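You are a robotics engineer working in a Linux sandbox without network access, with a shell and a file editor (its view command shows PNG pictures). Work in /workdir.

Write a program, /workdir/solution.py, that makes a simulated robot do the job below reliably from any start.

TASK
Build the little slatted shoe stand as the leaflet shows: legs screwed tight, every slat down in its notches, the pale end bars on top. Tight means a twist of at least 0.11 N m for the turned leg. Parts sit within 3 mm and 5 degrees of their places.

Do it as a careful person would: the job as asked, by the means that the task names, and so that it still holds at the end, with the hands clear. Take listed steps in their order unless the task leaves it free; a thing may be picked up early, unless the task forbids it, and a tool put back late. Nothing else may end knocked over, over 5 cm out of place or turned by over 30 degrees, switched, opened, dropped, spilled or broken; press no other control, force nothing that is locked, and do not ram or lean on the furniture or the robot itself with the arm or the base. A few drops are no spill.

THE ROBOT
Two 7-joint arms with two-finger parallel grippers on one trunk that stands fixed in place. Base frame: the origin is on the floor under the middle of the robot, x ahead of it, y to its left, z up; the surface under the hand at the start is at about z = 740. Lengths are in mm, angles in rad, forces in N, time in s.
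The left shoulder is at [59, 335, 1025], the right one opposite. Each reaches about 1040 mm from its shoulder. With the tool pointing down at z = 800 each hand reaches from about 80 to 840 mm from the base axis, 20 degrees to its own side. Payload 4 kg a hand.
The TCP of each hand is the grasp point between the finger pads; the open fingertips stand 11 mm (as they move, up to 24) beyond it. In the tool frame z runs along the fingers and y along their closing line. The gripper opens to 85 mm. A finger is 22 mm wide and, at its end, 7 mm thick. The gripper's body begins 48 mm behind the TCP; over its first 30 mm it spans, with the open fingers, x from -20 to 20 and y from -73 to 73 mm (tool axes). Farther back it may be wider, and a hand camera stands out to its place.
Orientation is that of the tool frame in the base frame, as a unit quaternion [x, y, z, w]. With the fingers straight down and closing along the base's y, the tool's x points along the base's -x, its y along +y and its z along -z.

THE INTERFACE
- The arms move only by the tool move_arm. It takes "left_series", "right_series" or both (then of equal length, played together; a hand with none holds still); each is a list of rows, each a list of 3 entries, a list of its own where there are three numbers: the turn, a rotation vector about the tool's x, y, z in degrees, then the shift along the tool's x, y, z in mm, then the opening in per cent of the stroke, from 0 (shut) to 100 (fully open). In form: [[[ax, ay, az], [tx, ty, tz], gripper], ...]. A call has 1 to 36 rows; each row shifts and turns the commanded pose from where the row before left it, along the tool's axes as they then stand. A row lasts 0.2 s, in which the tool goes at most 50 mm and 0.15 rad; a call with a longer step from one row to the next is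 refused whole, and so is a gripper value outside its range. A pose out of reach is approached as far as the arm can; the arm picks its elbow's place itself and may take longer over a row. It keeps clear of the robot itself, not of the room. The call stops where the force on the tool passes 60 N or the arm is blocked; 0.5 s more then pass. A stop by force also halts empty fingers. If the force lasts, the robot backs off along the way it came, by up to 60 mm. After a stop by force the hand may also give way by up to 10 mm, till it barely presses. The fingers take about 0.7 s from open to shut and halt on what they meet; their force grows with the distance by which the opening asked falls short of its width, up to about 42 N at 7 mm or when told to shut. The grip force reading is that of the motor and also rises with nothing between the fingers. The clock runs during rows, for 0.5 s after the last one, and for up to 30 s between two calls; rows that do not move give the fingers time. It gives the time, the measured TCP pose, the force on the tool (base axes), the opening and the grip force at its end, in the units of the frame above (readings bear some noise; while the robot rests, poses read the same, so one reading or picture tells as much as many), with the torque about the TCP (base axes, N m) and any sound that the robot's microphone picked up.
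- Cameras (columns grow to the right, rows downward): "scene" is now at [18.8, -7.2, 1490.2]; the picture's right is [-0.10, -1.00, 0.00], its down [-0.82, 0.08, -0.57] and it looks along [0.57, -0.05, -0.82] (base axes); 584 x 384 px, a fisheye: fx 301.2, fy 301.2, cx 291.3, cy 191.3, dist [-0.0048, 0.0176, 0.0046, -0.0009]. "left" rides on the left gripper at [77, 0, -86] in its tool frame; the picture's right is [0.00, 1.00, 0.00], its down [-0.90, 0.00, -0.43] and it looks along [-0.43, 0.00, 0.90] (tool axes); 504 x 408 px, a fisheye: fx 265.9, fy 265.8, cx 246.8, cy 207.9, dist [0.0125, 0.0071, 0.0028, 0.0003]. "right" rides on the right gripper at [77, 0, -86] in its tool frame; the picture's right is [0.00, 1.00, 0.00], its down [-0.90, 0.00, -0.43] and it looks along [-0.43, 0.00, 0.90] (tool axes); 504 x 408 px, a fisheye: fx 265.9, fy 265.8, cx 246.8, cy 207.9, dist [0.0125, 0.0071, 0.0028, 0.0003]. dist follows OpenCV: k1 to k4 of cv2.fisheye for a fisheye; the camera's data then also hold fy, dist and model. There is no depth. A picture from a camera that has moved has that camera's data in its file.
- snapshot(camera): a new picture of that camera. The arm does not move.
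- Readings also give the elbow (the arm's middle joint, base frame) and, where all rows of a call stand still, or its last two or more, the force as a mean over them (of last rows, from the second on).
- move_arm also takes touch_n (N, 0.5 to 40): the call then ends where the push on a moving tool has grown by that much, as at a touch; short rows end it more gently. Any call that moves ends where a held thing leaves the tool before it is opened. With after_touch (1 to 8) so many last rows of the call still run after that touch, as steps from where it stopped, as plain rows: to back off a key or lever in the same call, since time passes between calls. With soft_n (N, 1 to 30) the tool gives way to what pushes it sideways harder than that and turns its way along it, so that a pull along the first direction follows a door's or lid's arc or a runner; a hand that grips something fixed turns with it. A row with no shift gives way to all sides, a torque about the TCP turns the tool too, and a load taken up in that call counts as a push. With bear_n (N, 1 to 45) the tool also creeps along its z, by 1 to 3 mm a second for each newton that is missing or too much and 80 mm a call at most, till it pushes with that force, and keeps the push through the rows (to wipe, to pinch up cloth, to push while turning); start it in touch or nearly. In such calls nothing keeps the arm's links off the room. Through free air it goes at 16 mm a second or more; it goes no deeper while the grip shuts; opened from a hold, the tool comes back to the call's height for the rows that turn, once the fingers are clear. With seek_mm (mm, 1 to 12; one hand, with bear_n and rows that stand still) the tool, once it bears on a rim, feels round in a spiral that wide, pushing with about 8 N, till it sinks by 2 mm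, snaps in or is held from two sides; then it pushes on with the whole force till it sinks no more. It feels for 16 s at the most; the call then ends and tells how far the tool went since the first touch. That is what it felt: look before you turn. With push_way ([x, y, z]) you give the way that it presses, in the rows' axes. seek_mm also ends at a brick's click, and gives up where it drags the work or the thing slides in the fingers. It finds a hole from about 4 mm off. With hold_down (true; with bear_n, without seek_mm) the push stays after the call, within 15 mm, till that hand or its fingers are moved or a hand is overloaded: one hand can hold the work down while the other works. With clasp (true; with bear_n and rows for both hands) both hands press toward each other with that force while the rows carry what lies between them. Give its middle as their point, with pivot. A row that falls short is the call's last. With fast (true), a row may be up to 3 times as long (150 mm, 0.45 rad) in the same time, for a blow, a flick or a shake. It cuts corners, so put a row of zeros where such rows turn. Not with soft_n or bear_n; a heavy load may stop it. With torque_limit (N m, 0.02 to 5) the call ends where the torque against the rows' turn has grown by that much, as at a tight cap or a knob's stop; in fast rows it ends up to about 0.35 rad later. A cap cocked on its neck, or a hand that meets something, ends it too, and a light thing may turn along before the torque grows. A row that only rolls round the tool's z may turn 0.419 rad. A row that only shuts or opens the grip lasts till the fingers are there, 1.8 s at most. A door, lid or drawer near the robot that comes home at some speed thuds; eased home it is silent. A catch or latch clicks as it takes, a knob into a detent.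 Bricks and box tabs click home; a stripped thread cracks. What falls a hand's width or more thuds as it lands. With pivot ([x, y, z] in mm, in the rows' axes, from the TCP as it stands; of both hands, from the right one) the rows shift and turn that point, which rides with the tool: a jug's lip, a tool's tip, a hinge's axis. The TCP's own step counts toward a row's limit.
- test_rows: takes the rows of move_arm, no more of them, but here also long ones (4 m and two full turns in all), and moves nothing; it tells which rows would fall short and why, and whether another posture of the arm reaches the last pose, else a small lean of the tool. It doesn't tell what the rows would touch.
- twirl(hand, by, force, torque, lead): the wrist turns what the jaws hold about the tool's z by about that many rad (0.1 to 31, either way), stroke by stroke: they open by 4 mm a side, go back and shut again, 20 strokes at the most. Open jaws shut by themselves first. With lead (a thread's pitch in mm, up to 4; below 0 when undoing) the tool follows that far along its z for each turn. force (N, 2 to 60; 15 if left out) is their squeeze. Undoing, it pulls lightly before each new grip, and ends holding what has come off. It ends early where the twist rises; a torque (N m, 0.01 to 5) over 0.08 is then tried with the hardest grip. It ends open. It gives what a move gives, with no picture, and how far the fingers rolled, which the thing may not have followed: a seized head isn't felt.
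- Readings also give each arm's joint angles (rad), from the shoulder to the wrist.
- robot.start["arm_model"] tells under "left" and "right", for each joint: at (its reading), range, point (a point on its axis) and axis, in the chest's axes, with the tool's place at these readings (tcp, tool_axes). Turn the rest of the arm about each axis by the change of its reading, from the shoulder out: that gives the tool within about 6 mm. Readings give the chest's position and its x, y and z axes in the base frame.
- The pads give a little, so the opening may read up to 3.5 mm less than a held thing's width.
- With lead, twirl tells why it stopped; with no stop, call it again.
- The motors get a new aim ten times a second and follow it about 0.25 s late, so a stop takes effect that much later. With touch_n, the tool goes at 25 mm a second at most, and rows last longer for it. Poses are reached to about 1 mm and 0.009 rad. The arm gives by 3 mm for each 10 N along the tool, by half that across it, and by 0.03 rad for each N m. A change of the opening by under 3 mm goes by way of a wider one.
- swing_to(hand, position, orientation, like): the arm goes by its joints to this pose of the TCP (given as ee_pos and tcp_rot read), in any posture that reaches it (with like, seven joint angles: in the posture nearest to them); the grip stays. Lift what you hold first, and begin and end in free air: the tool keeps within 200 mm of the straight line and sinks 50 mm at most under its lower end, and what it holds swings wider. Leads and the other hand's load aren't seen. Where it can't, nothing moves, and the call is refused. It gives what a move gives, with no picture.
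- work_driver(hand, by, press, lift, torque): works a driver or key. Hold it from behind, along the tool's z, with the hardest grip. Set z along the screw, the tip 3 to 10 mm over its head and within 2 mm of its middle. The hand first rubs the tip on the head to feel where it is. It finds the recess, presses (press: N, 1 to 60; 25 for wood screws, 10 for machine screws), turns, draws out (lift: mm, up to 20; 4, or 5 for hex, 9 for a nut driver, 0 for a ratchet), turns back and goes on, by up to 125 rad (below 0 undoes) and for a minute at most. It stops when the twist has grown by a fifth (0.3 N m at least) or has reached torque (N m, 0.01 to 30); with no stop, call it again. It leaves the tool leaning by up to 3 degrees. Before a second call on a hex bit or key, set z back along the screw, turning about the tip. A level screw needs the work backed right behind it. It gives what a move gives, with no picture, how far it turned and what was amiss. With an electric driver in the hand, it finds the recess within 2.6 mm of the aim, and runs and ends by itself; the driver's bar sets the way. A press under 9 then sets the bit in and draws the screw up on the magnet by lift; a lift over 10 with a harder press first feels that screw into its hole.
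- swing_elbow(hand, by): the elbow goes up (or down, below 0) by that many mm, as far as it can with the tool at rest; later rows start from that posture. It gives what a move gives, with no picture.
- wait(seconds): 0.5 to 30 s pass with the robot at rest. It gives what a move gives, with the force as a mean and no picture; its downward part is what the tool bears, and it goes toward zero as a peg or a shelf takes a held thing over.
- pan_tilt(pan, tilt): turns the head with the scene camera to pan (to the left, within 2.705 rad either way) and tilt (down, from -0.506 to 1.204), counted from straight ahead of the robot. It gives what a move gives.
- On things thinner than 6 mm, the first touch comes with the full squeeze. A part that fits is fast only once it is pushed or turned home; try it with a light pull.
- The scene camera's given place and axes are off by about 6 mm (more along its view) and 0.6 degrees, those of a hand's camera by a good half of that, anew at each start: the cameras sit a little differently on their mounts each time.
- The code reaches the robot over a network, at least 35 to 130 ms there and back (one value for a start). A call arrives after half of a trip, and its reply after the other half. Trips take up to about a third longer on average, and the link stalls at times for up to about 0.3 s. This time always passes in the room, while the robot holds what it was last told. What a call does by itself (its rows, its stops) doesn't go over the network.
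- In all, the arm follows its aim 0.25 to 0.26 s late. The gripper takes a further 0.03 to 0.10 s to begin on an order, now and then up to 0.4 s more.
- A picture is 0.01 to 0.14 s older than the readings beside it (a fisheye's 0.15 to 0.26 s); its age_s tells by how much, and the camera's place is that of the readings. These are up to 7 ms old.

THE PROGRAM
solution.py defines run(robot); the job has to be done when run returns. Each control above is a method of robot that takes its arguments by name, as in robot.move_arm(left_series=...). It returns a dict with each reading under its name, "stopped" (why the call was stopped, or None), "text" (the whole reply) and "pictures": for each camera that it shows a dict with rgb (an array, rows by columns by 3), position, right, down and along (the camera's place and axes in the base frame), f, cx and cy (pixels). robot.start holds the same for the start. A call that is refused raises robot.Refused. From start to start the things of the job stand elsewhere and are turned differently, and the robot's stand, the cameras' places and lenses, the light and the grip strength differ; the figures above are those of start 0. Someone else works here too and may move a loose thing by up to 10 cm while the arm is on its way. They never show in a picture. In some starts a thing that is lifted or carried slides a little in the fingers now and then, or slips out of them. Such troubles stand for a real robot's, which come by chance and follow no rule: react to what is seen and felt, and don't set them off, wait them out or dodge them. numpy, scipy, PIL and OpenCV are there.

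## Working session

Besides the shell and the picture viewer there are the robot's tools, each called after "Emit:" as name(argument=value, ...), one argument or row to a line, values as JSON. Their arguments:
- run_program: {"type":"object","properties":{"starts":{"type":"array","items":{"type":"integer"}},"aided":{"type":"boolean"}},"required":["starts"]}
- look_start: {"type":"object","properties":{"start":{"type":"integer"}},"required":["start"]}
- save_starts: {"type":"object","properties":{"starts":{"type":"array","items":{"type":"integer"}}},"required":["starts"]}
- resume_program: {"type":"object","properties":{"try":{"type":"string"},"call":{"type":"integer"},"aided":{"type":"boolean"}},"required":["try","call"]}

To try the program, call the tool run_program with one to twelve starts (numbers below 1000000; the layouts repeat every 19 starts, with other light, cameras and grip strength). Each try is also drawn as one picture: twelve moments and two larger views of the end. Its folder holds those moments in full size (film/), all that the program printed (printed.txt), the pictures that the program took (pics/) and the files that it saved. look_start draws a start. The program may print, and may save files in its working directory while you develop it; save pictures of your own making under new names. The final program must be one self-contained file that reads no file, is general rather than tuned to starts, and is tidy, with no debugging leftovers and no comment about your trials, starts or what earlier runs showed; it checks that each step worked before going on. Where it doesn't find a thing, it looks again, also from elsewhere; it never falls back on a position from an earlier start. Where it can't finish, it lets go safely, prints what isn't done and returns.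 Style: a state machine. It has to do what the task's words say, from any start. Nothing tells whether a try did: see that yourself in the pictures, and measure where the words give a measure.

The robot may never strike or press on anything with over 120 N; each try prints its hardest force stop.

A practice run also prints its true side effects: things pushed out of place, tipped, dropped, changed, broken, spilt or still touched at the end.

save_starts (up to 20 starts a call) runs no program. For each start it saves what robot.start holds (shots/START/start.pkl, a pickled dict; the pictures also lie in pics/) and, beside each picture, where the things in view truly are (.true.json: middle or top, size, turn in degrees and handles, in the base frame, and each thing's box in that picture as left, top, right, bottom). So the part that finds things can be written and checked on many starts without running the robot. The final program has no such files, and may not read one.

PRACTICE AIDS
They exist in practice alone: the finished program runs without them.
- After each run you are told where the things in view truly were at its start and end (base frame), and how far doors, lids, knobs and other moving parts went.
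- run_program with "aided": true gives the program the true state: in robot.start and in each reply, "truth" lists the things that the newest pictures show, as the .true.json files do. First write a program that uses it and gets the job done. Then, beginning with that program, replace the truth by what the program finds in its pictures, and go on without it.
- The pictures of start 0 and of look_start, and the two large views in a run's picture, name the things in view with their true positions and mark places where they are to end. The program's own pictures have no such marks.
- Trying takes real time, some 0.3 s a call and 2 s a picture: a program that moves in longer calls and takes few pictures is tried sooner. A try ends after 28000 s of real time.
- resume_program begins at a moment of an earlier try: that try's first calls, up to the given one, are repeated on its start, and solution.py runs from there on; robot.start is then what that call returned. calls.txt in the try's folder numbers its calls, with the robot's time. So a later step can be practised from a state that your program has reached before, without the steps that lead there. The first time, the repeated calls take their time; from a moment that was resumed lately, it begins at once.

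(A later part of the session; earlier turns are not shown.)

```bash
cd /workdir; ls; ls dev runs 2>/dev/null | head -150; wc -l src/*.py; cat src/a_geometry.py
```

```text
dev
pics
runs
shots
solution.py
src
src_ctx5
start0
view
dev:
a1.py
a10.py
a11.py
a12.py
a2.py
a3.py
a4.py
a5.py
a6.py
a7.py
a8.py
a9.py
base.py
base2.py
build.sh
cal0.pkl
cal007.pkl
cal11.pkl
cal14.pkl
cal15.pkl
cal5.pkl
cal8.pkl
cmp.py
col.py
d.sh
e1.py
e1.txt
e2.py
e2.txt
e3.py
e4.py
e5.py
ed.py
g1.py
ins.pkl
lib.py
m2.py
m3.py
m4.py
m5.py
m_frame.py
mont.py
o1.txt
o2.txt
s.py
sc0.pkl
sc11.pkl
sc14.pkl
sc15.pkl
sc5.pkl
sc8.pkl
t1.py
t10.py
t11.py
t12.py
t13.py
t14.py
t15.py
t16.py
t17.py
t18.py
t19.py
t2.py
t20.py
t21.py
t22.py
t23.py
t24.py
t25.py
t26.py
t27.py
t28.py
t29.py
t3.py
t30.py
t31.py
t32.py
t4.py
t5.py
t6.py
t7.py
t8.py
t9.py
tk.py
v.py
wrap.py
x0.pkl
x1.py
x2.py
x3.py
x4.py
x5.py

runs:
002_start0
003_start0
004_start0
005_start0
006_start0
006_start11
006_start14
006_start15
006_start5
006_start8
007_start3
008_start3
009_start1
009_start3
009_start6
009_start9
010_start1
010_start3
010_start6
010_start9
011_start15
012_start0
012_start1
012_start15
012_start8
013_start10
013_start11
013_start12
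013_start16
013_start2
013_start4
013_start5
013_start8
014_start13
014_start7
015_start7
016_start7
017_start14
017_start3
017_start6
017_start9
   357 src/a_geometry.py
   413 src/b_vision.py
   436 src/c_scene.py
   203 src/d_arm.py
   337 src/e_planner.py
   501 src/f_builder.py
  2247 total
"""Builds the little slatted shoe stand with two arms.

The hand cameras are calibrated on the base frame. Every part is found by its colour and measured
by fitting its edges to the pictures: on the table, in the hand and on the stand. A state machine
then works through the leaflet: lower slats, legs, rails, upper slats, end bars.

Lengths are in mm and angles in rad. A pose is a 4 x 4 matrix. A part's x runs along it and its z
points up; a leg's z is its axis. Poses of the stand's places are counted from the base frame, whose
origin is in its middle, level with the tops of its rails.
"""
import functools
import itertools
from dataclasses import dataclass
from enum import Enum, auto

import cv2
import numpy as np
from scipy import ndimage
from scipy.spatial.transform import Rotation

deg = np.radians
norm = np.linalg.norm

TABLE_Z, MAT_Z = 740.0, 749.0
STUD_X, STUD_Y = 150.0, 60.0        # places of the studs, and so of the legs
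BLOCK_TOP, STUD_TOP = 2.0, 14.0     # heights over the frame's origin
FRAME_HEIGHT = 38.0                 # of that origin over the mat
LEG_SHOULDER, LEG_LENGTH = 118.0, 159.0
NOTCH_DEPTH = 5.0


# ------------------------------------------------------------------------------------------ poses

def pose(x=0.0, y=0.0, z=0.0, yaw=0.0, pitch=0.0, roll=0.0):
    result = np.eye(4)
    result[:3, :3] = Rotation.from_euler("ZYX", [yaw, pitch, roll]).as_matrix()
    result[:3, 3] = x, y, z
    return result


def from_twist(twist):
    result = np.eye(4)
    result[:3, :3] = Rotation.from_rotvec(twist[3:]).as_matrix()
    result[:3, 3] = twist[:3]
    return result


def to_twist(T):
    return np.r_[T[:3, 3], Rotation.from_matrix(T[:3, :3]).as_rotvec()]


def inverse(T):
    result = np.eye(4)
    result[:3, :3] = T[:3, :3].T
    result[:3, 3] = -T[:3, :3].T @ T[:3, 3]
    return result


def apply(T, points):
    return np.asarray(points, float) @ T[:3, :3].T + T[:3, 3]


def shifted(T, x=0.0, y=0.0, z=0.0):
    """The pose, or all these poses, moved along the base's axes."""
    result = T.copy()
    result[..., :3, 3] += x, y, z
    return result


def turned(T, yaw):
    """The pose turned about the vertical through its origin."""
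    result = pose(yaw=yaw) @ T
    result[:3, 3] = T[:3, 3]
    return result


def yaw_of(T):
    return np.arctan2(T[1, 0], T[0, 0])


def tilt_of(T):
    return np.arccos(np.clip(T[2, 2], -1, 1))


def unit(vectors):
    return vectors / np.maximum(norm(vectors, axis=-1, keepdims=True), 1e-9)


def box(x0, x1, y0, y1, z0, z1):
    return np.sort(np.array([[x0, y0, z0], [x1, y1, z1]], float), axis=0)


def ray_hits(eye, points, boxes, limit=1.0, shrink=0.15):
    """Tells which rays from the eye meet a box before `limit` times the way to their point."""
    way = points - eye
    way = np.where(np.abs(way) < 1e-9, 1e-9, way)[:, None]
    low, high = (boxes[:, 0] + shrink - eye) / way, (boxes[:, 1] - shrink - eye) / way
    enter, leave = np.minimum(low, high).max(-1), np.maximum(low, high).min(-1)
    return ((enter < leave) & (enter < limit) & (leave > 0)).any(1)


def box_distance(points, boxes):
    """Signed distance from each point to each box."""
    out = np.abs(points[:, None] - boxes.mean(1)) - (boxes[:, 1] - boxes[:, 0]) / 2
    return norm(np.maximum(out, 0), axis=-1) + np.minimum(out.max(-1), 0)


def box_skin(boxes, step):
    """Points on the faces of the boxes."""
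    clouds = []
    for low, high in boxes:
        axes = [np.linspace(a, b, int(np.ceil((b - a) / step)) + 1) for a, b in zip(low, high)]
        grid = np.stack(np.meshgrid(*axes), -1).reshape(-1, 3)
        clouds.append(grid[((grid == low) | (grid == high)).any(1)])
    return np.vstack(clouds)


# ----------------------------------------------------------------------------------------- shapes

def line(start, end, count):
    """Edge samples, each a point and a direction, along a straight edge."""
    start, end = np.array(start, float), np.array(end, float)
    share = (np.arange(count)[:, None] + 1) / (count + 1)
    return np.hstack([start + share * (end - start), np.tile(unit(end - start), (count, 1))])


def polygon(corners, count):
    return [line(corners[i], corners[i - 1], count) for i in range(len(corners))]


def ring(x, y, z, radius, count):
    angle = np.arange(count) * 2 * np.pi / count
    cos, sin = np.cos(angle), np.sin(angle)
    return np.c_[x + radius * cos, y + radius * sin, z + 0 * cos, -sin, cos, 0 * cos]


def cuboid_edges(a, b, c, counts):
    edges = []
    for s, t in itertools.product((-1, 1), repeat=2):
        edges += [line((-a, s * b, t * c), (a, s * b, t * c), counts[0]),
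                  line((s * a, -b, t * c), (s * a, b, t * c), counts[1]),
                  line((s * a, t * b, -c), (s * a, t * b, c), counts[2])]
    return edges


def notched_beam(half_length, outer, inner, top, notches):
    """Edges and boxes of a beam whose notches open toward its side at y = inner."""
    back, floor, bottom = outer + 7.6 * np.sign(inner - outer), top - NOTCH_DEPTH, top - 21.8
    edges = [line((-half_length, y, z), (half_length, y, z), 40)
             for y, z in ((outer, top), (outer, bottom), (inner, bottom))]
    boxes = [box(-half_length, half_length, outer, inner, bottom, floor),
             box(-half_length, half_length, outer, back, bottom, top)]
    ends = np.r_[-half_length, np.c_[notches - 14, notches + 14].ravel(), half_length]
    for x0, x1 in ends.reshape(-1, 2):
        edges.append(line((x0, inner, top), (x1, inner, top), int((x1 - x0) / 5)))
        boxes.append(box(x0, x1, outer, inner, bottom, top))
    for x0, x1 in ends[1:-1].reshape(-1, 2):
        edges.append(line((x0, inner, floor), (x1, inner, floor), 5))
        for z in (top, floor):
            edges += [line((x0, inner, z), (x0, back, z), 4), line((x1, inner, z), (x1, back, z), 4),
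                      line((x0, back, z), (x1, back, z), 5)]
    return edges, boxes


class Shape:
    """A thing made of boxes: its edges for the cameras and its bulk for the clearances."""

    def __init__(self, name, colour, edges, boxes, bulk=None, symmetry=1):
        self.name, self.colour = name, colour
        self.edges, self.boxes = np.vstack(edges), np.array(boxes)
        self.bulk = self.boxes if bulk is None else np.array(bulk)
        low, high = self.bulk[:, 0].min(0), self.bulk[:, 1].max(0)
        self.centre, self.half = (low + high) / 2, (high - low) / 2
        self.skin = box_skin(self.bulk, 7.0)
        inner = self.bulk[0].mean(0) + np.array([[-1], [1]]) * (np.ptp(self.bulk[0], axis=0) / 2 - 5)
        self.core = box_skin([inner], 12.0)     # points well inside it
        self.turns = np.arange(symmetry) * 2 * np.pi / symmetry     # about z, that leave it looking the same

    def outline(self, eye):
        """The edge samples that an eye at this place in the shape's frame sees."""
        return self.edges[~ray_hits(eye, self.edges[:, :3], self.boxes)]

    def covers(self, eye, points):
        return ray_hits(eye, points, self.boxes, limit=np.inf, shrink=0.0)


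class Turned(Shape):
    """A thing turned about its z, given by its radius at each height."""

    def __init__(self, name, colour, profile, rims, sides, bulk):
        self.heights, self.radii = np.array(profile, float).T
        self.sides = np.array(sides, float)
        rings = [ring(0, 0, z, self.radius(z), count) for z, count in rims]
        super().__init__(name, colour, rings, bulk, bulk, 12)
        self.skin = np.vstack([ring(0, 0, z, self.radius(z), 10)[:, :3]
                               for z in np.linspace(0, self.heights[-1], 20)])

    def radius(self, z):
        return np.interp(z, self.heights, self.radii, left=0.0, right=0.0)

    def pierced(self, eye, points, distances, depth):
        path = points[:, None] + unit(eye - points)[:, None] * distances[:, None]
        return (norm(path[..., :2], axis=-1) < self.radius(path[..., 2]) - depth).any(1)

    def outline(self, eye):
        z, radius = self.sides, self.radius(self.sides)
        slope = (self.radius(z + 1) - self.radius(z - 1)) / 2
        cosine = (radius + slope * (eye[2] - z)) / max(norm(eye[:2]), 1e-6)
        samples = [self.edges]
        for side in (-1, 1):
            angle = np.arctan2(eye[1], eye[0]) + side * np.arccos(np.clip(cosine, -1, 1))
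            points = np.c_[radius * np.cos(angle), radius * np.sin(angle), z]
            along = unit(np.cross(np.c_[np.cos(angle), np.sin(angle), -slope], eye - points))
            samples.append(np.hstack([points, along])[np.abs(cosine) < 1])
        samples = np.vstack(samples)
        return samples[~self.pierced(eye, samples[:, :3], np.arange(1.5, 160, 3.0), 0.2)]

    def covers(self, eye, points):
        return self.pierced(eye, points, np.arange(-160, 160, 3.0), 0.0)


def make_frame():
    edges, boxes, bulk = [], [], []
    for s in (-1, 1):
        beam = notched_beam(STUD_X - 17.3, s * (STUD_Y + 14.85), s * (STUD_Y - 14.85), 0.0, LOWER_NOTCHES)
        edges, boxes = edges + beam[0], boxes + beam[1]
        edges += [line((s * STUD_X + side, -42.7, z), (s * STUD_X + side, 42.7, z), 14)
                  for side in (-11.85, 11.85) for z in (0.0, -21.8)]
        boxes.append(box(s * STUD_X - 11.85, s * STUD_X + 11.85, -STUD_Y, STUD_Y, -21.8, 0))
        bulk += [box(-STUD_X, STUD_X, s * (STUD_Y - 15), s * (STUD_Y + 15), -22, 0), boxes[-1]]
    for x, y in STUDS:
        corners = [(x + i * 17.3, y + j * 17.3, BLOCK_TOP) for i, j in ((1, 1), (1, -1), (-1, -1), (-1, 1))]
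        edges += polygon(corners, 6) + [ring(x, y, STUD_TOP, 3.9, 8)]
        boxes.append(box(x - 17.3, x + 17.3, y - 17.3, y + 17.3, -24, BLOCK_TOP))
        bulk += [box(x - 17.5, x + 17.5, y - 17.5, y + 17.5, -FRAME_HEIGHT, BLOCK_TOP),
                 box(x - 4, x + 4, y - 4, y + 4, BLOCK_TOP, STUD_TOP)]
    return Shape("frame", "red", edges, boxes, bulk)


def make_rail():
    edges, boxes = notched_beam(166.9, -14.8, 14.8, 10.9, UPPER_NOTCHES)
    for s in (-1, 1):
        edges += [line((s * 166.9, -14.8, z), (s * 166.9, 14.8, z), 6) for z in (-10.9, 10.9)]
        edges.append(ring(s * STUD_X, 0, 10.9, 6.5, 14))
    return Shape("rail", "red", edges, boxes, [box(-167, 167, -15, 15, -11, 11)])


def make_leg():
    profile = [(0, 14.1), (11, 14.1), (13, 11.5), (17, 13.2), (22, 10.5), (30, 11.8), (40, 13.3), (50, 14.2),
               (60, 14.7), (70, 14.9), (80, 13.6), (90, 11.6), (95, 10.5), (99, 13.2), (104, 11.5), (105, 14.4),
               (LEG_SHOULDER, 14.5), (LEG_SHOULDER + 0.01, 5.8), (155, 5.8), (LEG_LENGTH, 3.5)]
    rims = [(0, 28), (LEG_SHOULDER, 28), (LEG_LENGTH, 10)]
    sides = np.r_[3, 7, np.arange(32, 90, 4), 108, 111, 114, np.arange(122, 154, 4)]
    bulk = [box(-14, 14, -14, 14, 0, LEG_SHOULDER), box(-5.5, 5.5, -5.5, 5.5, LEG_SHOULDER, LEG_LENGTH)]
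    return Turned("leg", "red", profile, rims, sides, bulk)


def make_leaflet():
    """The tent card as a staircase, counted from the mat on which it stands."""
    steps = [box(-213, 213, -76 - 0.57 * z, -380 + 0.57 * z, z, z + 15) for z in range(0, 270, 15)]
    card = Shape("leaflet", None, [np.zeros((0, 6))], steps)
    card.skin = np.array([(x, y, step[1, 2]) for step in steps for y in step[:, 1] for x in np.linspace(-213, 213, 43)])
    return card


LOWER_NOTCHES = 50.0 * (np.arange(5) - 2)
UPPER_NOTCHES = 44.0 * (np.arange(6) - 2.5)
STUDS = [(x, y) for y in (STUD_Y, -STUD_Y) for x in (-STUD_X, STUD_X)]

FRAME, RAIL, LEG, LEAFLET = make_frame(), make_rail(), make_leg(), make_leaflet()
SLAT = Shape("slat", "red", cuboid_edges(66.3, 12.8, 6.6, (24, 7, 2)), [box(-66.3, 66.3, -12.8, 12.8, -6.6, 6.6)],
             [box(-66.5, 66.5, -13, 13, -7, 7)], 2)
BAR = Shape("end bar", "pale",
            cuboid_edges(76.85, 13.8, 6.25, (26, 7, 2))
            + [ring(x, 0, z, 6.45, 14) for x in (-STUD_Y, STUD_Y) for z in (-6.25, 6.25)],
            [box(-76.85, 76.85, -13.8, 13.8, -6.25, 6.25)], [box(-77, 77, -14, 14, -6.5, 6.5)], 2)
MAT = Shape("mat", "not table", polygon([(465, 281.5, 0), (465, -281.5, 0), (-465, -281.5, 0), (-465, 281.5, 0)], 30),
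            [box(-465, 465, -281.5, 281.5, -9, 0)])
TABLE_TOP = box(-584, 584, -480, 291, -1e3, 1e3)    # inside its rim, counted from the mat
RIM = 12.0
FOOTPRINT = np.array([box(-168, 168, -78, 78, -50, 250)])       # of the stand, counted from the frame


@dataclass(eq=False)
class Thing:
    shape: Shape
    pose: np.ndarray
    failures: int = 0

    @property
    def middle(self):
        return apply(self.pose, self.shape.centre)

    @property
    def skin(self):
        return apply(self.pose, self.shape.skin)

    @property
    def axis(self):
        return self.pose[:3, self.shape.half.argmax()]

    def moved(self, shift):
        return Thing(self.shape, shifted(self.pose, *shift))

    @property
    def quarter_turns(self):
        """How many quarter turns about its length a part is from lying the right way up."""
        return 0 if self.shape is LEG else round(np.arctan2(-self.pose[2, 1], self.pose[2, 2]) / (np.pi / 2))

    @property
    def toppled(self):
        return self.shape is LEG and tilt_of(self.pose) > deg(20)

    @property
    def attitude(self):
        """The turn from upright to the nearest way in which the part can lie on level ground."""
        return pose(pitch=-np.pi / 2) if self.toppled else pose(roll=-self.quarter_turns * np.pi / 2)

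    @property
    def rest_height(self):
        """Of its middle over the ground, when it lies that way."""
        return np.abs(self.attitude[2, :3]) @ self.shape.half

    @property
    def grip_width(self):
        return 2 * self.shape.half[2 if self.quarter_turns % 2 else 1]


CAMERA = (77.0, 0.0, -86.0)     # in the tool frame


def fingertip(width):
    """How far the fingertips stand beyond the TCP at this opening."""
    return np.interp(width, [14, 26, 36, 45, 60, 85], [24.2, 23.9, 22.9, 21.8, 18.9, 10.8])


def finger_boxes(width):
    """Both fingers from their tips back to the gripper's body, in the tool frame."""
    tip, half = fingertip(width), width / 2
    links = [(11, half, half + 7.2, tip - 38, tip), (7, half, half + 13, tip - 38, tip - 7),
             (19, half, half + 30, tip - 60, tip - 36), (20, min(half, 22), 73, -80, tip - 58)]
    return np.array([box(-x, x, s * y0, s * y1, z0, z1) for x, y0, y1, z0, z1 in links for s in (-1, 1)]
                    + [box(-38, 38, -45, 45, -150, -68)])


def hand_boxes(width):
    """Fingers, body, camera and wrist."""
    return np.vstack([finger_boxes(width), [box(-20, 20, -30, 30, -80, -48), box(-43, 43, -73, 73, -150, -78),
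                                            box(20, 105, -25, 25, -115, -62), box(0, 90, -48, 48, -200, -135),
                                            box(-48, 48, -48, 48, -350, -150)]])


@functools.cache
def hand_skin(width):
    return box_skin(hand_boxes(width)[:-1], 14.0)
```

```bash
cd /workdir; cat src/b_vision.py
```

```text
# ----------------------------------------------------------------------------------------- vision

def ramp(values, low, high):
    return np.clip((values - low) / (high - low), 0, 1)


def sample(image, pixels):
    """The image at these pixels, given as an array of any shape that ends in (column, row)."""
    flat = pixels.reshape(-1, 2).astype(np.float32)
    padded = np.vstack([flat, np.zeros((-len(flat) % 512, 2), np.float32)]).reshape(-1, 512, 2)
    values = cv2.remap(image, padded, None, cv2.INTER_CUBIC, borderMode=cv2.BORDER_REPLICATE)
    return values.reshape(-1, *image.shape[2:])[:len(flat)].reshape(pixels.shape[:-1] + image.shape[2:])


class View:
    """A picture with its camera. The colour maps are taken relative to the mat's colour in it."""

    def __init__(self, picture, camera, mount, mat_points, tool=None, width=None):
        self.camera, self.tool, self.width = camera, tool, width
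        self.rgb = np.asarray(picture["rgb"])[..., :3]
        self.focal = np.array([picture["f"], picture["fy"]])
        self.centre = np.array([picture["cx"], picture["cy"]])
        self.dist = np.asarray(picture["dist"], float)
        self.stated = np.eye(4)
        axes = np.array([picture["right"], picture["down"], picture["along"]], float).T
        self.stated[:3, :3] = Rotation.from_matrix(axes).as_matrix()
        self.stated[:3, 3] = picture["position"]
        self.set_mount(mount)
        self.map_colours(mat_points)

    def set_mount(self, mount):
        """Takes the camera's offset from its stated place, and marks what the fingers hide."""
        self.pose = self.stated @ mount
        self.eye = self.pose[:3, 3]
        rows, columns = np.indices(self.rgb.shape[:2])
        blind = (np.hypot(columns - self.centre[0], rows - self.centre[1]) > 1.08 * self.focal[0]).astype(np.uint8)
        if self.tool is not None:
            for part in finger_boxes(self.width):
                pixels = self.project(apply(self.tool, box_skin([part], 15.0)))
                cv2.fillConvexPoly(blind, cv2.convexHull(pixels.round().astype(np.int32)), 1)
        blind[[0, -1]] = blind[:, [0, -1]] = 1
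        self.clear = cv2.dilate(blind, np.ones((7, 7), np.uint8)) == 0

    def map_colours(self, mat_points):
        logs = np.log(cv2.GaussianBlur(self.rgb.astype(np.float32), (0, 0), 0.8) + 4)
        tints = np.dstack([logs[..., 0] - logs[..., 1], logs[..., 1] - logs[..., 2], logs[..., 1]])
        pixels = self.project(mat_points)
        seen = sample(tints, pixels[self.shows(pixels)]) if self.shows(pixels).sum() > 50 else tints[::8, ::8]
        seen = seen.reshape(-1, 3)
        tan = (seen[:, 1] > 0.12) & (seen[:, 0] > 0.05) & (seen[:, 0] < seen[:, 1] + 0.15)
        seen = seen[tan] if tan.sum() > 20 else seen
        mat = np.median(seen, axis=0)
        for reach in (0.12, 0.08, 0.05):
            near = norm(seen[:, :2] - mat[:2], axis=1) < reach
            mat = np.median(seen[near], axis=0) if near.any() else mat
        redness, yellowness, light = np.moveaxis(tints - mat, -1, 0)
        glare = ramp(-yellowness, 0.09, 0.17) * ramp(redness - 0.6 * yellowness, -0.1, -0.02)
        red = np.maximum(ramp(redness - 0.3 * np.maximum(yellowness, 0), 0.08, 0.2), glare)
        teal = ramp(-redness, 0.2, 0.35) * (1 - red)
        pale = ramp(yellowness + 0.5 * redness + 0.15 * np.clip(light, 0, 0.3), 0.035, 0.11) * (1 - red)
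        rgb = self.rgb.astype(np.float32) * np.float32(140 / np.exp(mat[2]))
        slope = norm(np.dstack(np.gradient(cv2.GaussianBlur(rgb, (0, 0), 0.8), axis=(0, 1))), axis=-1)
        self.maps = {"red": red, "pale": pale, "table": teal, "not table": 1 - teal, "rgb": rgb, "edge": ramp(slope, 3, 10)}

    def project(self, points):
        local = (points - self.eye) @ self.pose[:3, :3]
        radius = np.maximum(np.hypot(local[..., 0], local[..., 1]), 1e-9)
        angle = np.arctan2(radius, local[..., 2])
        bent = angle * np.polyval(np.r_[self.dist[::-1], 1], np.minimum(angle, 1.6) ** 2)
        return local[..., :2] * (bent / radius)[..., None] * self.focal + self.centre

    def shows(self, pixels):
        height, width = self.clear.shape
        return self.clear[np.clip(pixels[..., 1], 0, height - 1).astype(int),
                          np.clip(pixels[..., 0], 0, width - 1).astype(int)]

    def hidden(self, points, things):
        result = np.zeros(len(points), bool)
        rays = unit(points - self.eye)
        for thing in things:
            way = apply(thing.pose, thing.shape.centre) - self.eye
            if not (norm(np.cross(rays, way), axis=1) < norm(thing.shape.half) + 2).any():
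                continue
            back = inverse(thing.pose)
            result |= ray_hits(apply(back, self.eye), apply(back, points), thing.shape.bulk, 0.995, -1.0)
        return result

    def region(self, outline):
        """The part of the picture inside a closed line of points."""
        blank = np.zeros(self.clear.shape, np.uint8)
        return cv2.fillPoly(blank, [self.project(outline).round().astype(np.int32)], 1) > 0

    def shadow(self, things):
        """The part of the picture that shows neither the fingers nor these things."""
        blind = np.zeros(self.clear.shape, np.uint8)
        for thing in things:
            for part in thing.shape.bulk:
                pixels = self.project(apply(thing.pose, box_skin([part], 40.0)))
                cv2.fillConvexPoly(blind, cv2.convexHull(pixels.round().astype(np.int32)), 1)
        return self.clear & (cv2.dilate(blind, np.ones((3, 3), np.uint8)) == 0)

    def off_edges(self, things):
        """The part of the picture that shows neither the fingers nor an edge of these things."""
        blind = np.zeros(self.clear.shape, np.uint8)
        for thing in things:
            edges = visible_edges(self, thing, [other for other in things if other is not thing])
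            strokes = edges.pixels[:, None] + np.array([[-5], [5]]) * edges.normals[:, None, ::-1] * (1, -1)
            cv2.polylines(blind, list(strokes.round().astype(np.int32)), False, 1, 4)
        return self.clear & (blind == 0)


@dataclass
class Edges:
    """A shape's visible edge samples in one view."""
    points: np.ndarray
    pixels: np.ndarray
    normals: np.ndarray     # across the edge, in the picture
    inward: np.ndarray      # on the silhouette, 1 or -1 as the normal points into the shape or out; else 0
    crowded: np.ndarray     # another edge runs close beside it
    lengthwise: np.ndarray  # the edge runs along the shape's longest side


def visible_edges(view, thing, others=()):
    shape, T = thing.shape, thing.pose
    eye = apply(inverse(T), view.eye)
    samples = shape.outline(eye)
    points = apply(T, samples[:, :3])
    keep = view.shows(view.project(points))
    keep[keep] = ~view.hidden(points[keep], others)
    local, along, points = samples[keep, :3], samples[keep, 3:], points[keep]
    pixels = view.project(points)
    tangents = unit(view.project(apply(T, local + 0.5 * along)) - pixels)
    normals = np.c_[tangents[:, 1], -tangents[:, 0]]
    across = unit(np.cross(along, local - eye)) * 0.7
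    sense = np.sign(((view.project(apply(T, local + across)) - pixels) * normals).sum(1))
    inward = sense * (shape.covers(eye, local + across).astype(int) - shape.covers(eye, local - across))
    gap = normals @ pixels.T - (normals * pixels).sum(1)[:, None]
    run = tangents @ pixels.T - (tangents * pixels).sum(1)[:, None]
    apart = norm(np.cross(local[None] - local[:, None], along[:, None]), axis=-1) > 3.5
    crowded = ((np.abs(gap) < 2.5) & (np.abs(run) < 4) & apart & (np.abs(tangents @ tangents.T) > 0.9)).any(1)
    return Edges(points, pixels, normals, inward, crowded, np.abs(along[:, shape.half.argmax()]) > 0.7)


def find_edges(view, edges, channel, reach):
    """Searches along each normal; gives the offset to the edge in pixels and how sure that is (0 to 1)."""
    if len(edges.pixels) == 0:
        return np.zeros(0), np.zeros(0)
    steps = np.arange(-reach - 1, reach + 1.01, 0.5)
    tangents = edges.normals[:, ::-1] * (1, -1)
    pixels = edges.pixels[:, None] + steps[:, None] * edges.normals[:, None]
    profile = np.mean([sample(view.maps[channel], pixels + side * tangents[:, None]) for side in (-1.2, 0, 1.2)], 0)
    change = profile[:, 2:] - profile[:, :-2]
    if channel == "rgb":
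        slope = norm(change, axis=-1) / 20 * np.where(edges.crowded & (edges.inward == 0), 0, 1)[:, None]
    else:
        slope = change * edges.inward[:, None] / 0.25
    steps, middle = steps[2:-2], slope[:, 1:-1]
    peaks = (middle >= slope[:, :-2]) & (middle > slope[:, 2:]) & view.shows(pixels[:, 2:-2])
    merit = np.where(peaks, np.clip(middle, 0, 1.5) * np.exp(-0.5 * (steps / (0.6 * reach)) ** 2), 0)
    best, row = merit.argmax(1), np.arange(len(merit))
    before, peak, after = (slope[row, best + k] for k in range(3))
    offset = steps[best] + 0.25 * np.clip((before - after) / np.minimum(before - 2 * peak + after, -1e-6), -1, 1)
    return offset, np.where(merit[row, best] > 0, ramp(peak, 0.2, 0.7), 0)


def edge_gradient(view, edges):
    """Pixels along its normal that each sample moves for a millimetre along each axis of the base."""
    moved = view.project(edges.points[:, None] + 0.1 * np.eye(3)) - edges.pixels[:, None]
    return (moved * edges.normals[:, None]).sum(-1) / 0.1


def twist_rows(T, points, gradient):
    """The same for a twist of the frame T, which carries the points."""
    local = gradient @ T[:3, :3]
    return np.hstack([local, np.cross(apply(inverse(T), points), local)])


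def robust_solve(rows, offsets, sureness, scale, stiffness, drift):
    """The least squares step with Cauchy weights, pulled back toward where the search began."""
    step = np.zeros(rows.shape[1])
    for width in (4 * scale, 2 * scale, scale, scale):
        weights = sureness / (1 + ((offsets - rows @ step) / width) ** 2) / (2 * scale) ** 2
        normal = rows.T @ (rows * weights[:, None]) + np.diag(stiffness)
        step = np.linalg.solve(normal, rows.T @ (weights * offsets) - stiffness * drift)
    return step


def slack(shift, turn):
    """How far a pose may be off, in mm and degrees, as one number or one for each of its axes."""
    return np.r_[np.broadcast_to(shift, 3), deg(np.broadcast_to(turn, 3))]


COARSE = (("colour", 10), ("colour", 6), ("colour", 4), ("rgb", 3), ("rgb", 2), ("rgb", 2))
FINE = (("rgb", 4), ("rgb", 3), ("rgb", 2), ("rgb", 2))
WIDE = (("rgb", 8), ("rgb", 5), *FINE)
OUTLINE = (("colour", 4), ("colour", 2))


@dataclass
class Fit:
    pose: np.ndarray
    score: float = 0.0      # share of the visible edges found in their place; ends weigh as much as sides
    count: int = 0          # visible edge samples

    def good(self, score=0.6, count=30):
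        return self.score >= score and self.count >= count


def fit(views, shape, guess, freedom, others=(), passes=COARSE, riders=()):
    """Moves the shape from the guess until its edges, and those of things fixed to it, lie on the pictures'."""
    T = guess
    for channel, reach in passes:
        members = [Thing(shape, T)] + [Thing(rider.shape, T @ rider.pose) for rider in riders]
        findings = []
        for view, member in itertools.product(views, members):
            edges = visible_edges(view, member, [*others, *(each for each in members if each is not member)])
            findings.append((twist_rows(T, edges.points, edge_gradient(view, edges)),
                             *find_edges(view, edges, shape.colour if channel == "colour" else channel, reach),
                             ~edges.crowded | (edges.inward != 0), edges.lengthwise))
        rows, offsets, sureness, judged, lengthwise = (np.concatenate(each) for each in zip(*findings))
        if judged.sum() < 8:
            return Fit(T)
        step = robust_solve(rows, offsets, sureness, reach / 5, freedom ** -2.0, to_twist(inverse(guess) @ T))
        T = T @ from_twist(step)
    found = sureness * (1 - ramp(np.abs(offsets - rows @ step), 0.7, 1.4))
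    shares = [found[group].mean() for group in (judged & lengthwise, judged & ~lengthwise) if group.sum() >= 4]
    return Fit(T, np.mean(shares), int(judged.sum()))


class Grip:
    """A part in the fingers, as one view shows it. It can slide, sink and turn about their closing line."""

    def __init__(self, view, held):
        self.view, self.shape, self.guess = view, held.shape, view.tool @ held.pose
        self.closing, self.along = np.round(np.abs(held.pose[1, :3])), np.eye(3)[held.shape.half.argmax()]
        self.across = 1 - self.closing - self.along
        self.pads = apply(inverse(held.pose), (0, 0, 18))

    def fit(self, start, slide, sink, turn, passes):
        shift, lean = 0.4, 0.4
        if self.shape is LEG:       # the pads don't square it, and its foot is far from them
            shift, lean, sink, turn = 2.0, 1.0, max(sink, 3.0), max(turn, 2.0)
        shifts = slide * self.along + sink * self.across + shift * self.closing
        turns = turn * self.closing + lean * self.across
        return fit([self.view], self.shape, start, slack(shifts + 0.01, turns + 0.01), (), passes)

    def merit(self, found):
        """The score, less a little for the way that the part would have had to slide."""
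        way = norm(apply(found.pose, self.pads) - apply(self.guess, self.pads))
        return found.score - 0.04 * ramp(way, 1.5, 3.0) - 0.002 * way

    def search(self, slides, sinks, turns):
        fits = []
        for slide, sink, turn in itertools.product(slides, sinks, turns):
            change = from_twist(np.r_[slide * self.along + sink * self.across, deg(turn) * self.closing])
            start = self.guess @ pose(*self.pads) @ change @ pose(*-self.pads)
            fits.append(self.fit(start, 4, 0.4 + np.ptp(sinks) / 3, 0.4 + np.ptp(turns) / 5, COARSE))
        return max(fits, key=self.merit)

    def as_before(self):
        found = self.fit(self.guess, 2, 0.5, 1.2, FINE)
        return found.good(0.5) and np.abs(to_twist(inverse(self.guess) @ found.pose) / slack(1.2, 1.3)).max() < 1

    def measure(self):
        """Fits the part against the mat; searches only as far as needed."""
        leg = self.shape is LEG
        found = self.fit(self.guess, 0.1 if leg else 3, 0.3, 0.3, COARSE[1:])
        for enough, *ranges in (LEG_SLIPS if leg else STICK_SLIPS):
            if not found.good(enough):
                found = max(found, self.search(*ranges), key=self.merit)
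        if self.shape is SLAT and abs(apply(inverse(found.pose), self.view.eye)[0]) < SLAT.half[0] + 2:
            found.pose = self.fit(found.pose, 1, 0, 0, OUTLINE).pose    # its rounded edges each show as two
        return found


# Ever wider searches in the fingers: the score that makes one needless, then the slides, sinks and turns to try.
STICK_SLIPS = [(0.75, [0], (-3, 0, 3), (-3, 0, 3)), (0.72, range(-54, 55, 6), [0], [0]),
               (0.65, range(-40, 41, 10), (-5, 0, 5), range(-24, 25, 8))]
LEG_SLIPS = [(0.92, range(-15, 1, 3), [0], (-4, 0, 4)), (0.7, range(-24, 9, 4), (-6, 0, 6), range(-24, 25, 6))]


def calibrate(views, frame, others):
    """Fits the frame and each hand camera's offset on its mount to views from many sides."""
    cameras = sorted({view.camera for view in views})
    mounts = {camera: np.eye(4) for camera in cameras}
    freedom = np.r_[slack((30, 30, 0.01), (0.01, 0.01, 10)), np.tile(slack(4, 0.5), len(cameras))]
    for channel, reach in (("red", 12), ("red", 8), ("red", 5), *3 * [("rgb", 3)], *4 * [("rgb", 2)]):
        rows, offsets, sureness = [], [], []
        for view in views:
            edges = visible_edges(view, Thing(FRAME, frame), others)
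            gradient = edge_gradient(view, edges)
            block = np.zeros((len(gradient), len(freedom)))
            column = 6 + 6 * cameras.index(view.camera)
            block[:, :6] = twist_rows(frame, edges.points, gradient)
            block[:, column:column + 6] = -twist_rows(view.pose, edges.points, gradient)
            offset, sure = find_edges(view, edges, channel, reach)
            rows.append(block)
            offsets.append(offset)
            sureness.append(sure)
        drift = np.r_[np.zeros(6), np.concatenate([to_twist(mounts[camera]) for camera in cameras])]
        step = robust_solve(np.vstack(rows), np.concatenate(offsets), np.concatenate(sureness), reach / 5,
                            freedom ** -2.0, drift)
        frame = frame @ from_twist(step[:6])
        for i, camera in enumerate(cameras):
            mounts[camera] = mounts[camera] @ from_twist(step[6 + 6 * i:12 + 6 * i])
        for view in views:
            view.set_mount(mounts[view.camera])
    return frame, mounts


def known_mean(layers, least=1):
    return np.nansum(layers, 0) / np.maximum((~np.isnan(layers)).sum(0), least).astype(np.float32)


class Chart:
    """A grid over the table into which the views' colour maps are drawn from above."""

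    def __init__(self, low, high, cell):
        self.low, self.cell = np.array(low, float), cell
        self.grid = np.stack(np.meshgrid(*[np.arange(a, b, cell) for a, b in zip(low, high)], indexing="ij"), -1)

    def cells(self, points):
        index = np.clip(np.round((points[:, :2] - self.low) / self.cell), 0, np.array(self.grid.shape[:2]) - 1)
        return tuple(index.astype(int).T)

    def layers(self, views, masks, channel, z):
        """The colour map of each view at height z; NaN where that view can't tell."""
        points = np.dstack([self.grid, np.full(self.grid.shape[:2], z)])
        result = []
        for view, mask in zip(views, masks):
            pixels = view.project(points).astype(np.float32)
            seen = cv2.remap(mask.astype(np.uint8), pixels, None, cv2.INTER_NEAREST) > 0
            seen &= norm(points[..., :2] - view.eye[:2], axis=-1) < 1.7 * (view.eye[2] - z)
            result.append(np.where(seen, cv2.remap(view.maps[channel], pixels, None, cv2.INTER_LINEAR), np.nan))
        return np.array(result, np.float32)

    def hull(self, views, masks, channel, z, witnesses=1):
        """Where the views agree that the colour fills that place; NaN where too few can tell."""
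        layers = np.sort(self.layers(views, masks, channel, z), axis=0)
        count = (~np.isnan(layers)).sum(0)
        lenient = np.take_along_axis(layers, (count[None] >= 4).astype(int), 0)[0]
        return np.where(count >= witnesses, (layers[0] + lenient) / 2, np.nan)

    def mean(self, views, masks, channel, z):
        return known_mean(self.layers(views, masks, channel, z))

    def matches(self, image, terms, floor, limit, turns=60):
        """Places (x, y, yaw) where a template fits; a term is (weight, length, width, x, y) of a patch."""
        image, size = np.nan_to_num(image).astype(np.float32), int(np.ceil(np.hypot(*image.shape))) + 20
        best, best_yaw = np.full(image.shape, -1, np.float32), np.zeros(image.shape)
        for yaw in np.arange(turns) * np.pi / turns:
            turn = cv2.getRotationMatrix2D((image.shape[1] / 2, image.shape[0] / 2), -np.degrees(yaw), 1)
            turn[:, 2] += (size - np.array(image.shape[::-1])) / 2
            turned, merit = cv2.warpAffine(image, turn, (size, size)), 0
            for weight, length, width, x, y in terms:
                mean = cv2.blur(turned, (int(width / self.cell) | 1, int(length / self.cell) | 1))
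                merit = merit + weight * np.roll(mean, (-round(x / self.cell), -round(y / self.cell)), (0, 1))
            merit = cv2.warpAffine(merit, turn, image.shape[::-1], flags=cv2.INTER_LINEAR | cv2.WARP_INVERSE_MAP)
            best_yaw[merit > best] = yaw
            best = np.maximum(best, merit)
        found = []
        while len(found) < limit and best.max() > floor:
            cell = np.unravel_index(best.argmax(), best.shape)
            found.append((*self.grid[cell], best_yaw[cell]))
            local = (self.grid - self.grid[cell]) @ pose(yaw=best_yaw[cell])[:2, :2]
            best[(np.abs(local[..., 0]) < 0.45 * terms[0][1] + 12) & (np.abs(local[..., 1]) < 18)] = -1
        return found


class Space:
    """Evidence over a chart at several heights: above 0 where something is, below 0 where nothing is."""

    def __init__(self, chart, levels, evidence):
        self.low, self.cell = np.r_[chart.low, levels[0]], chart.cell
        self.evidence = np.moveaxis(evidence, 0, -1)

    def sticks(self, length, limit):
        """The middles and directions of straight things of this length, found from random pairs of points."""
        smooth = ndimage.uniform_filter(self.evidence, 3)
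        points = self.low + self.cell * np.argwhere((self.evidence > 0.3) & (smooth > 0))
        if len(points) < 10:
            return
        first, second = points[np.random.default_rng(0).integers(len(points), size=(2, 200000))]
        apart = norm(second - first, axis=1)
        pairs = np.flatnonzero((apart > 0.3 * length) & (apart < length))[:40000]
        middles, axes = (first + second)[pairs] / 2, unit(second - first)[pairs]
        lines = middles[:, None] + np.linspace(-0.46, 0.46, 21)[:, None] * length * axes[:, None]
        merit = ndimage.map_coordinates(smooth, np.moveaxis((lines - self.low) / self.cell, -1, 0), order=1, cval=-1).mean(1)
        for _ in range(limit):
            if merit.max(initial=0) < 0.05:
                return
            best = merit.argmax()
            yield middles[best], axes[best]
            merit[(norm(middles - middles[best], axis=1) < 0.3 * length) & (np.abs(axes @ axes[best]) > 0.9)] = -1


def stick_template(length, width):
    return [(1.0, length - 8, width - 8, 0, 0)] + [term for s in (-1, 1) for term in (
        (-0.25, length, 6, 0, s * (width / 2 + 7)), (-0.25, 8, width - 8, s * (length / 2 + 8), 0))]


def outline_template(length, width):
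    return [term for s in (-1, 1) for term in ((0.4, length, 4, 0, s * width / 2), (0.1, 4, width, s * length / 2, 0))]


POST_TEMPLATE = [(1.4, 24, 24, 0, 0), (-1.4, 60, 60, 0, 0)]
BEAMS = [term for s in (-1, 1) for term in ((0.5, 320, 22, 0, s * STUD_Y), (0.25, 18, 130, s * STUD_X, 0),
                                            (-0.2, 14, 130, s * 185, 0))]
FRAME_TEMPLATE = BEAMS + [(-0.8, 240, 50, 0, 0)]
STAND_TEMPLATE = BEAMS + [(-0.5, 320, 14, 0, s * 92) for s in (-1, 1)]
MAT_TEMPLATE = [(0.5, 90, 550, 520, 0), (0.5, 90, 550, -520, 0), (-2.0, 920, 550, 0, 0)]
```

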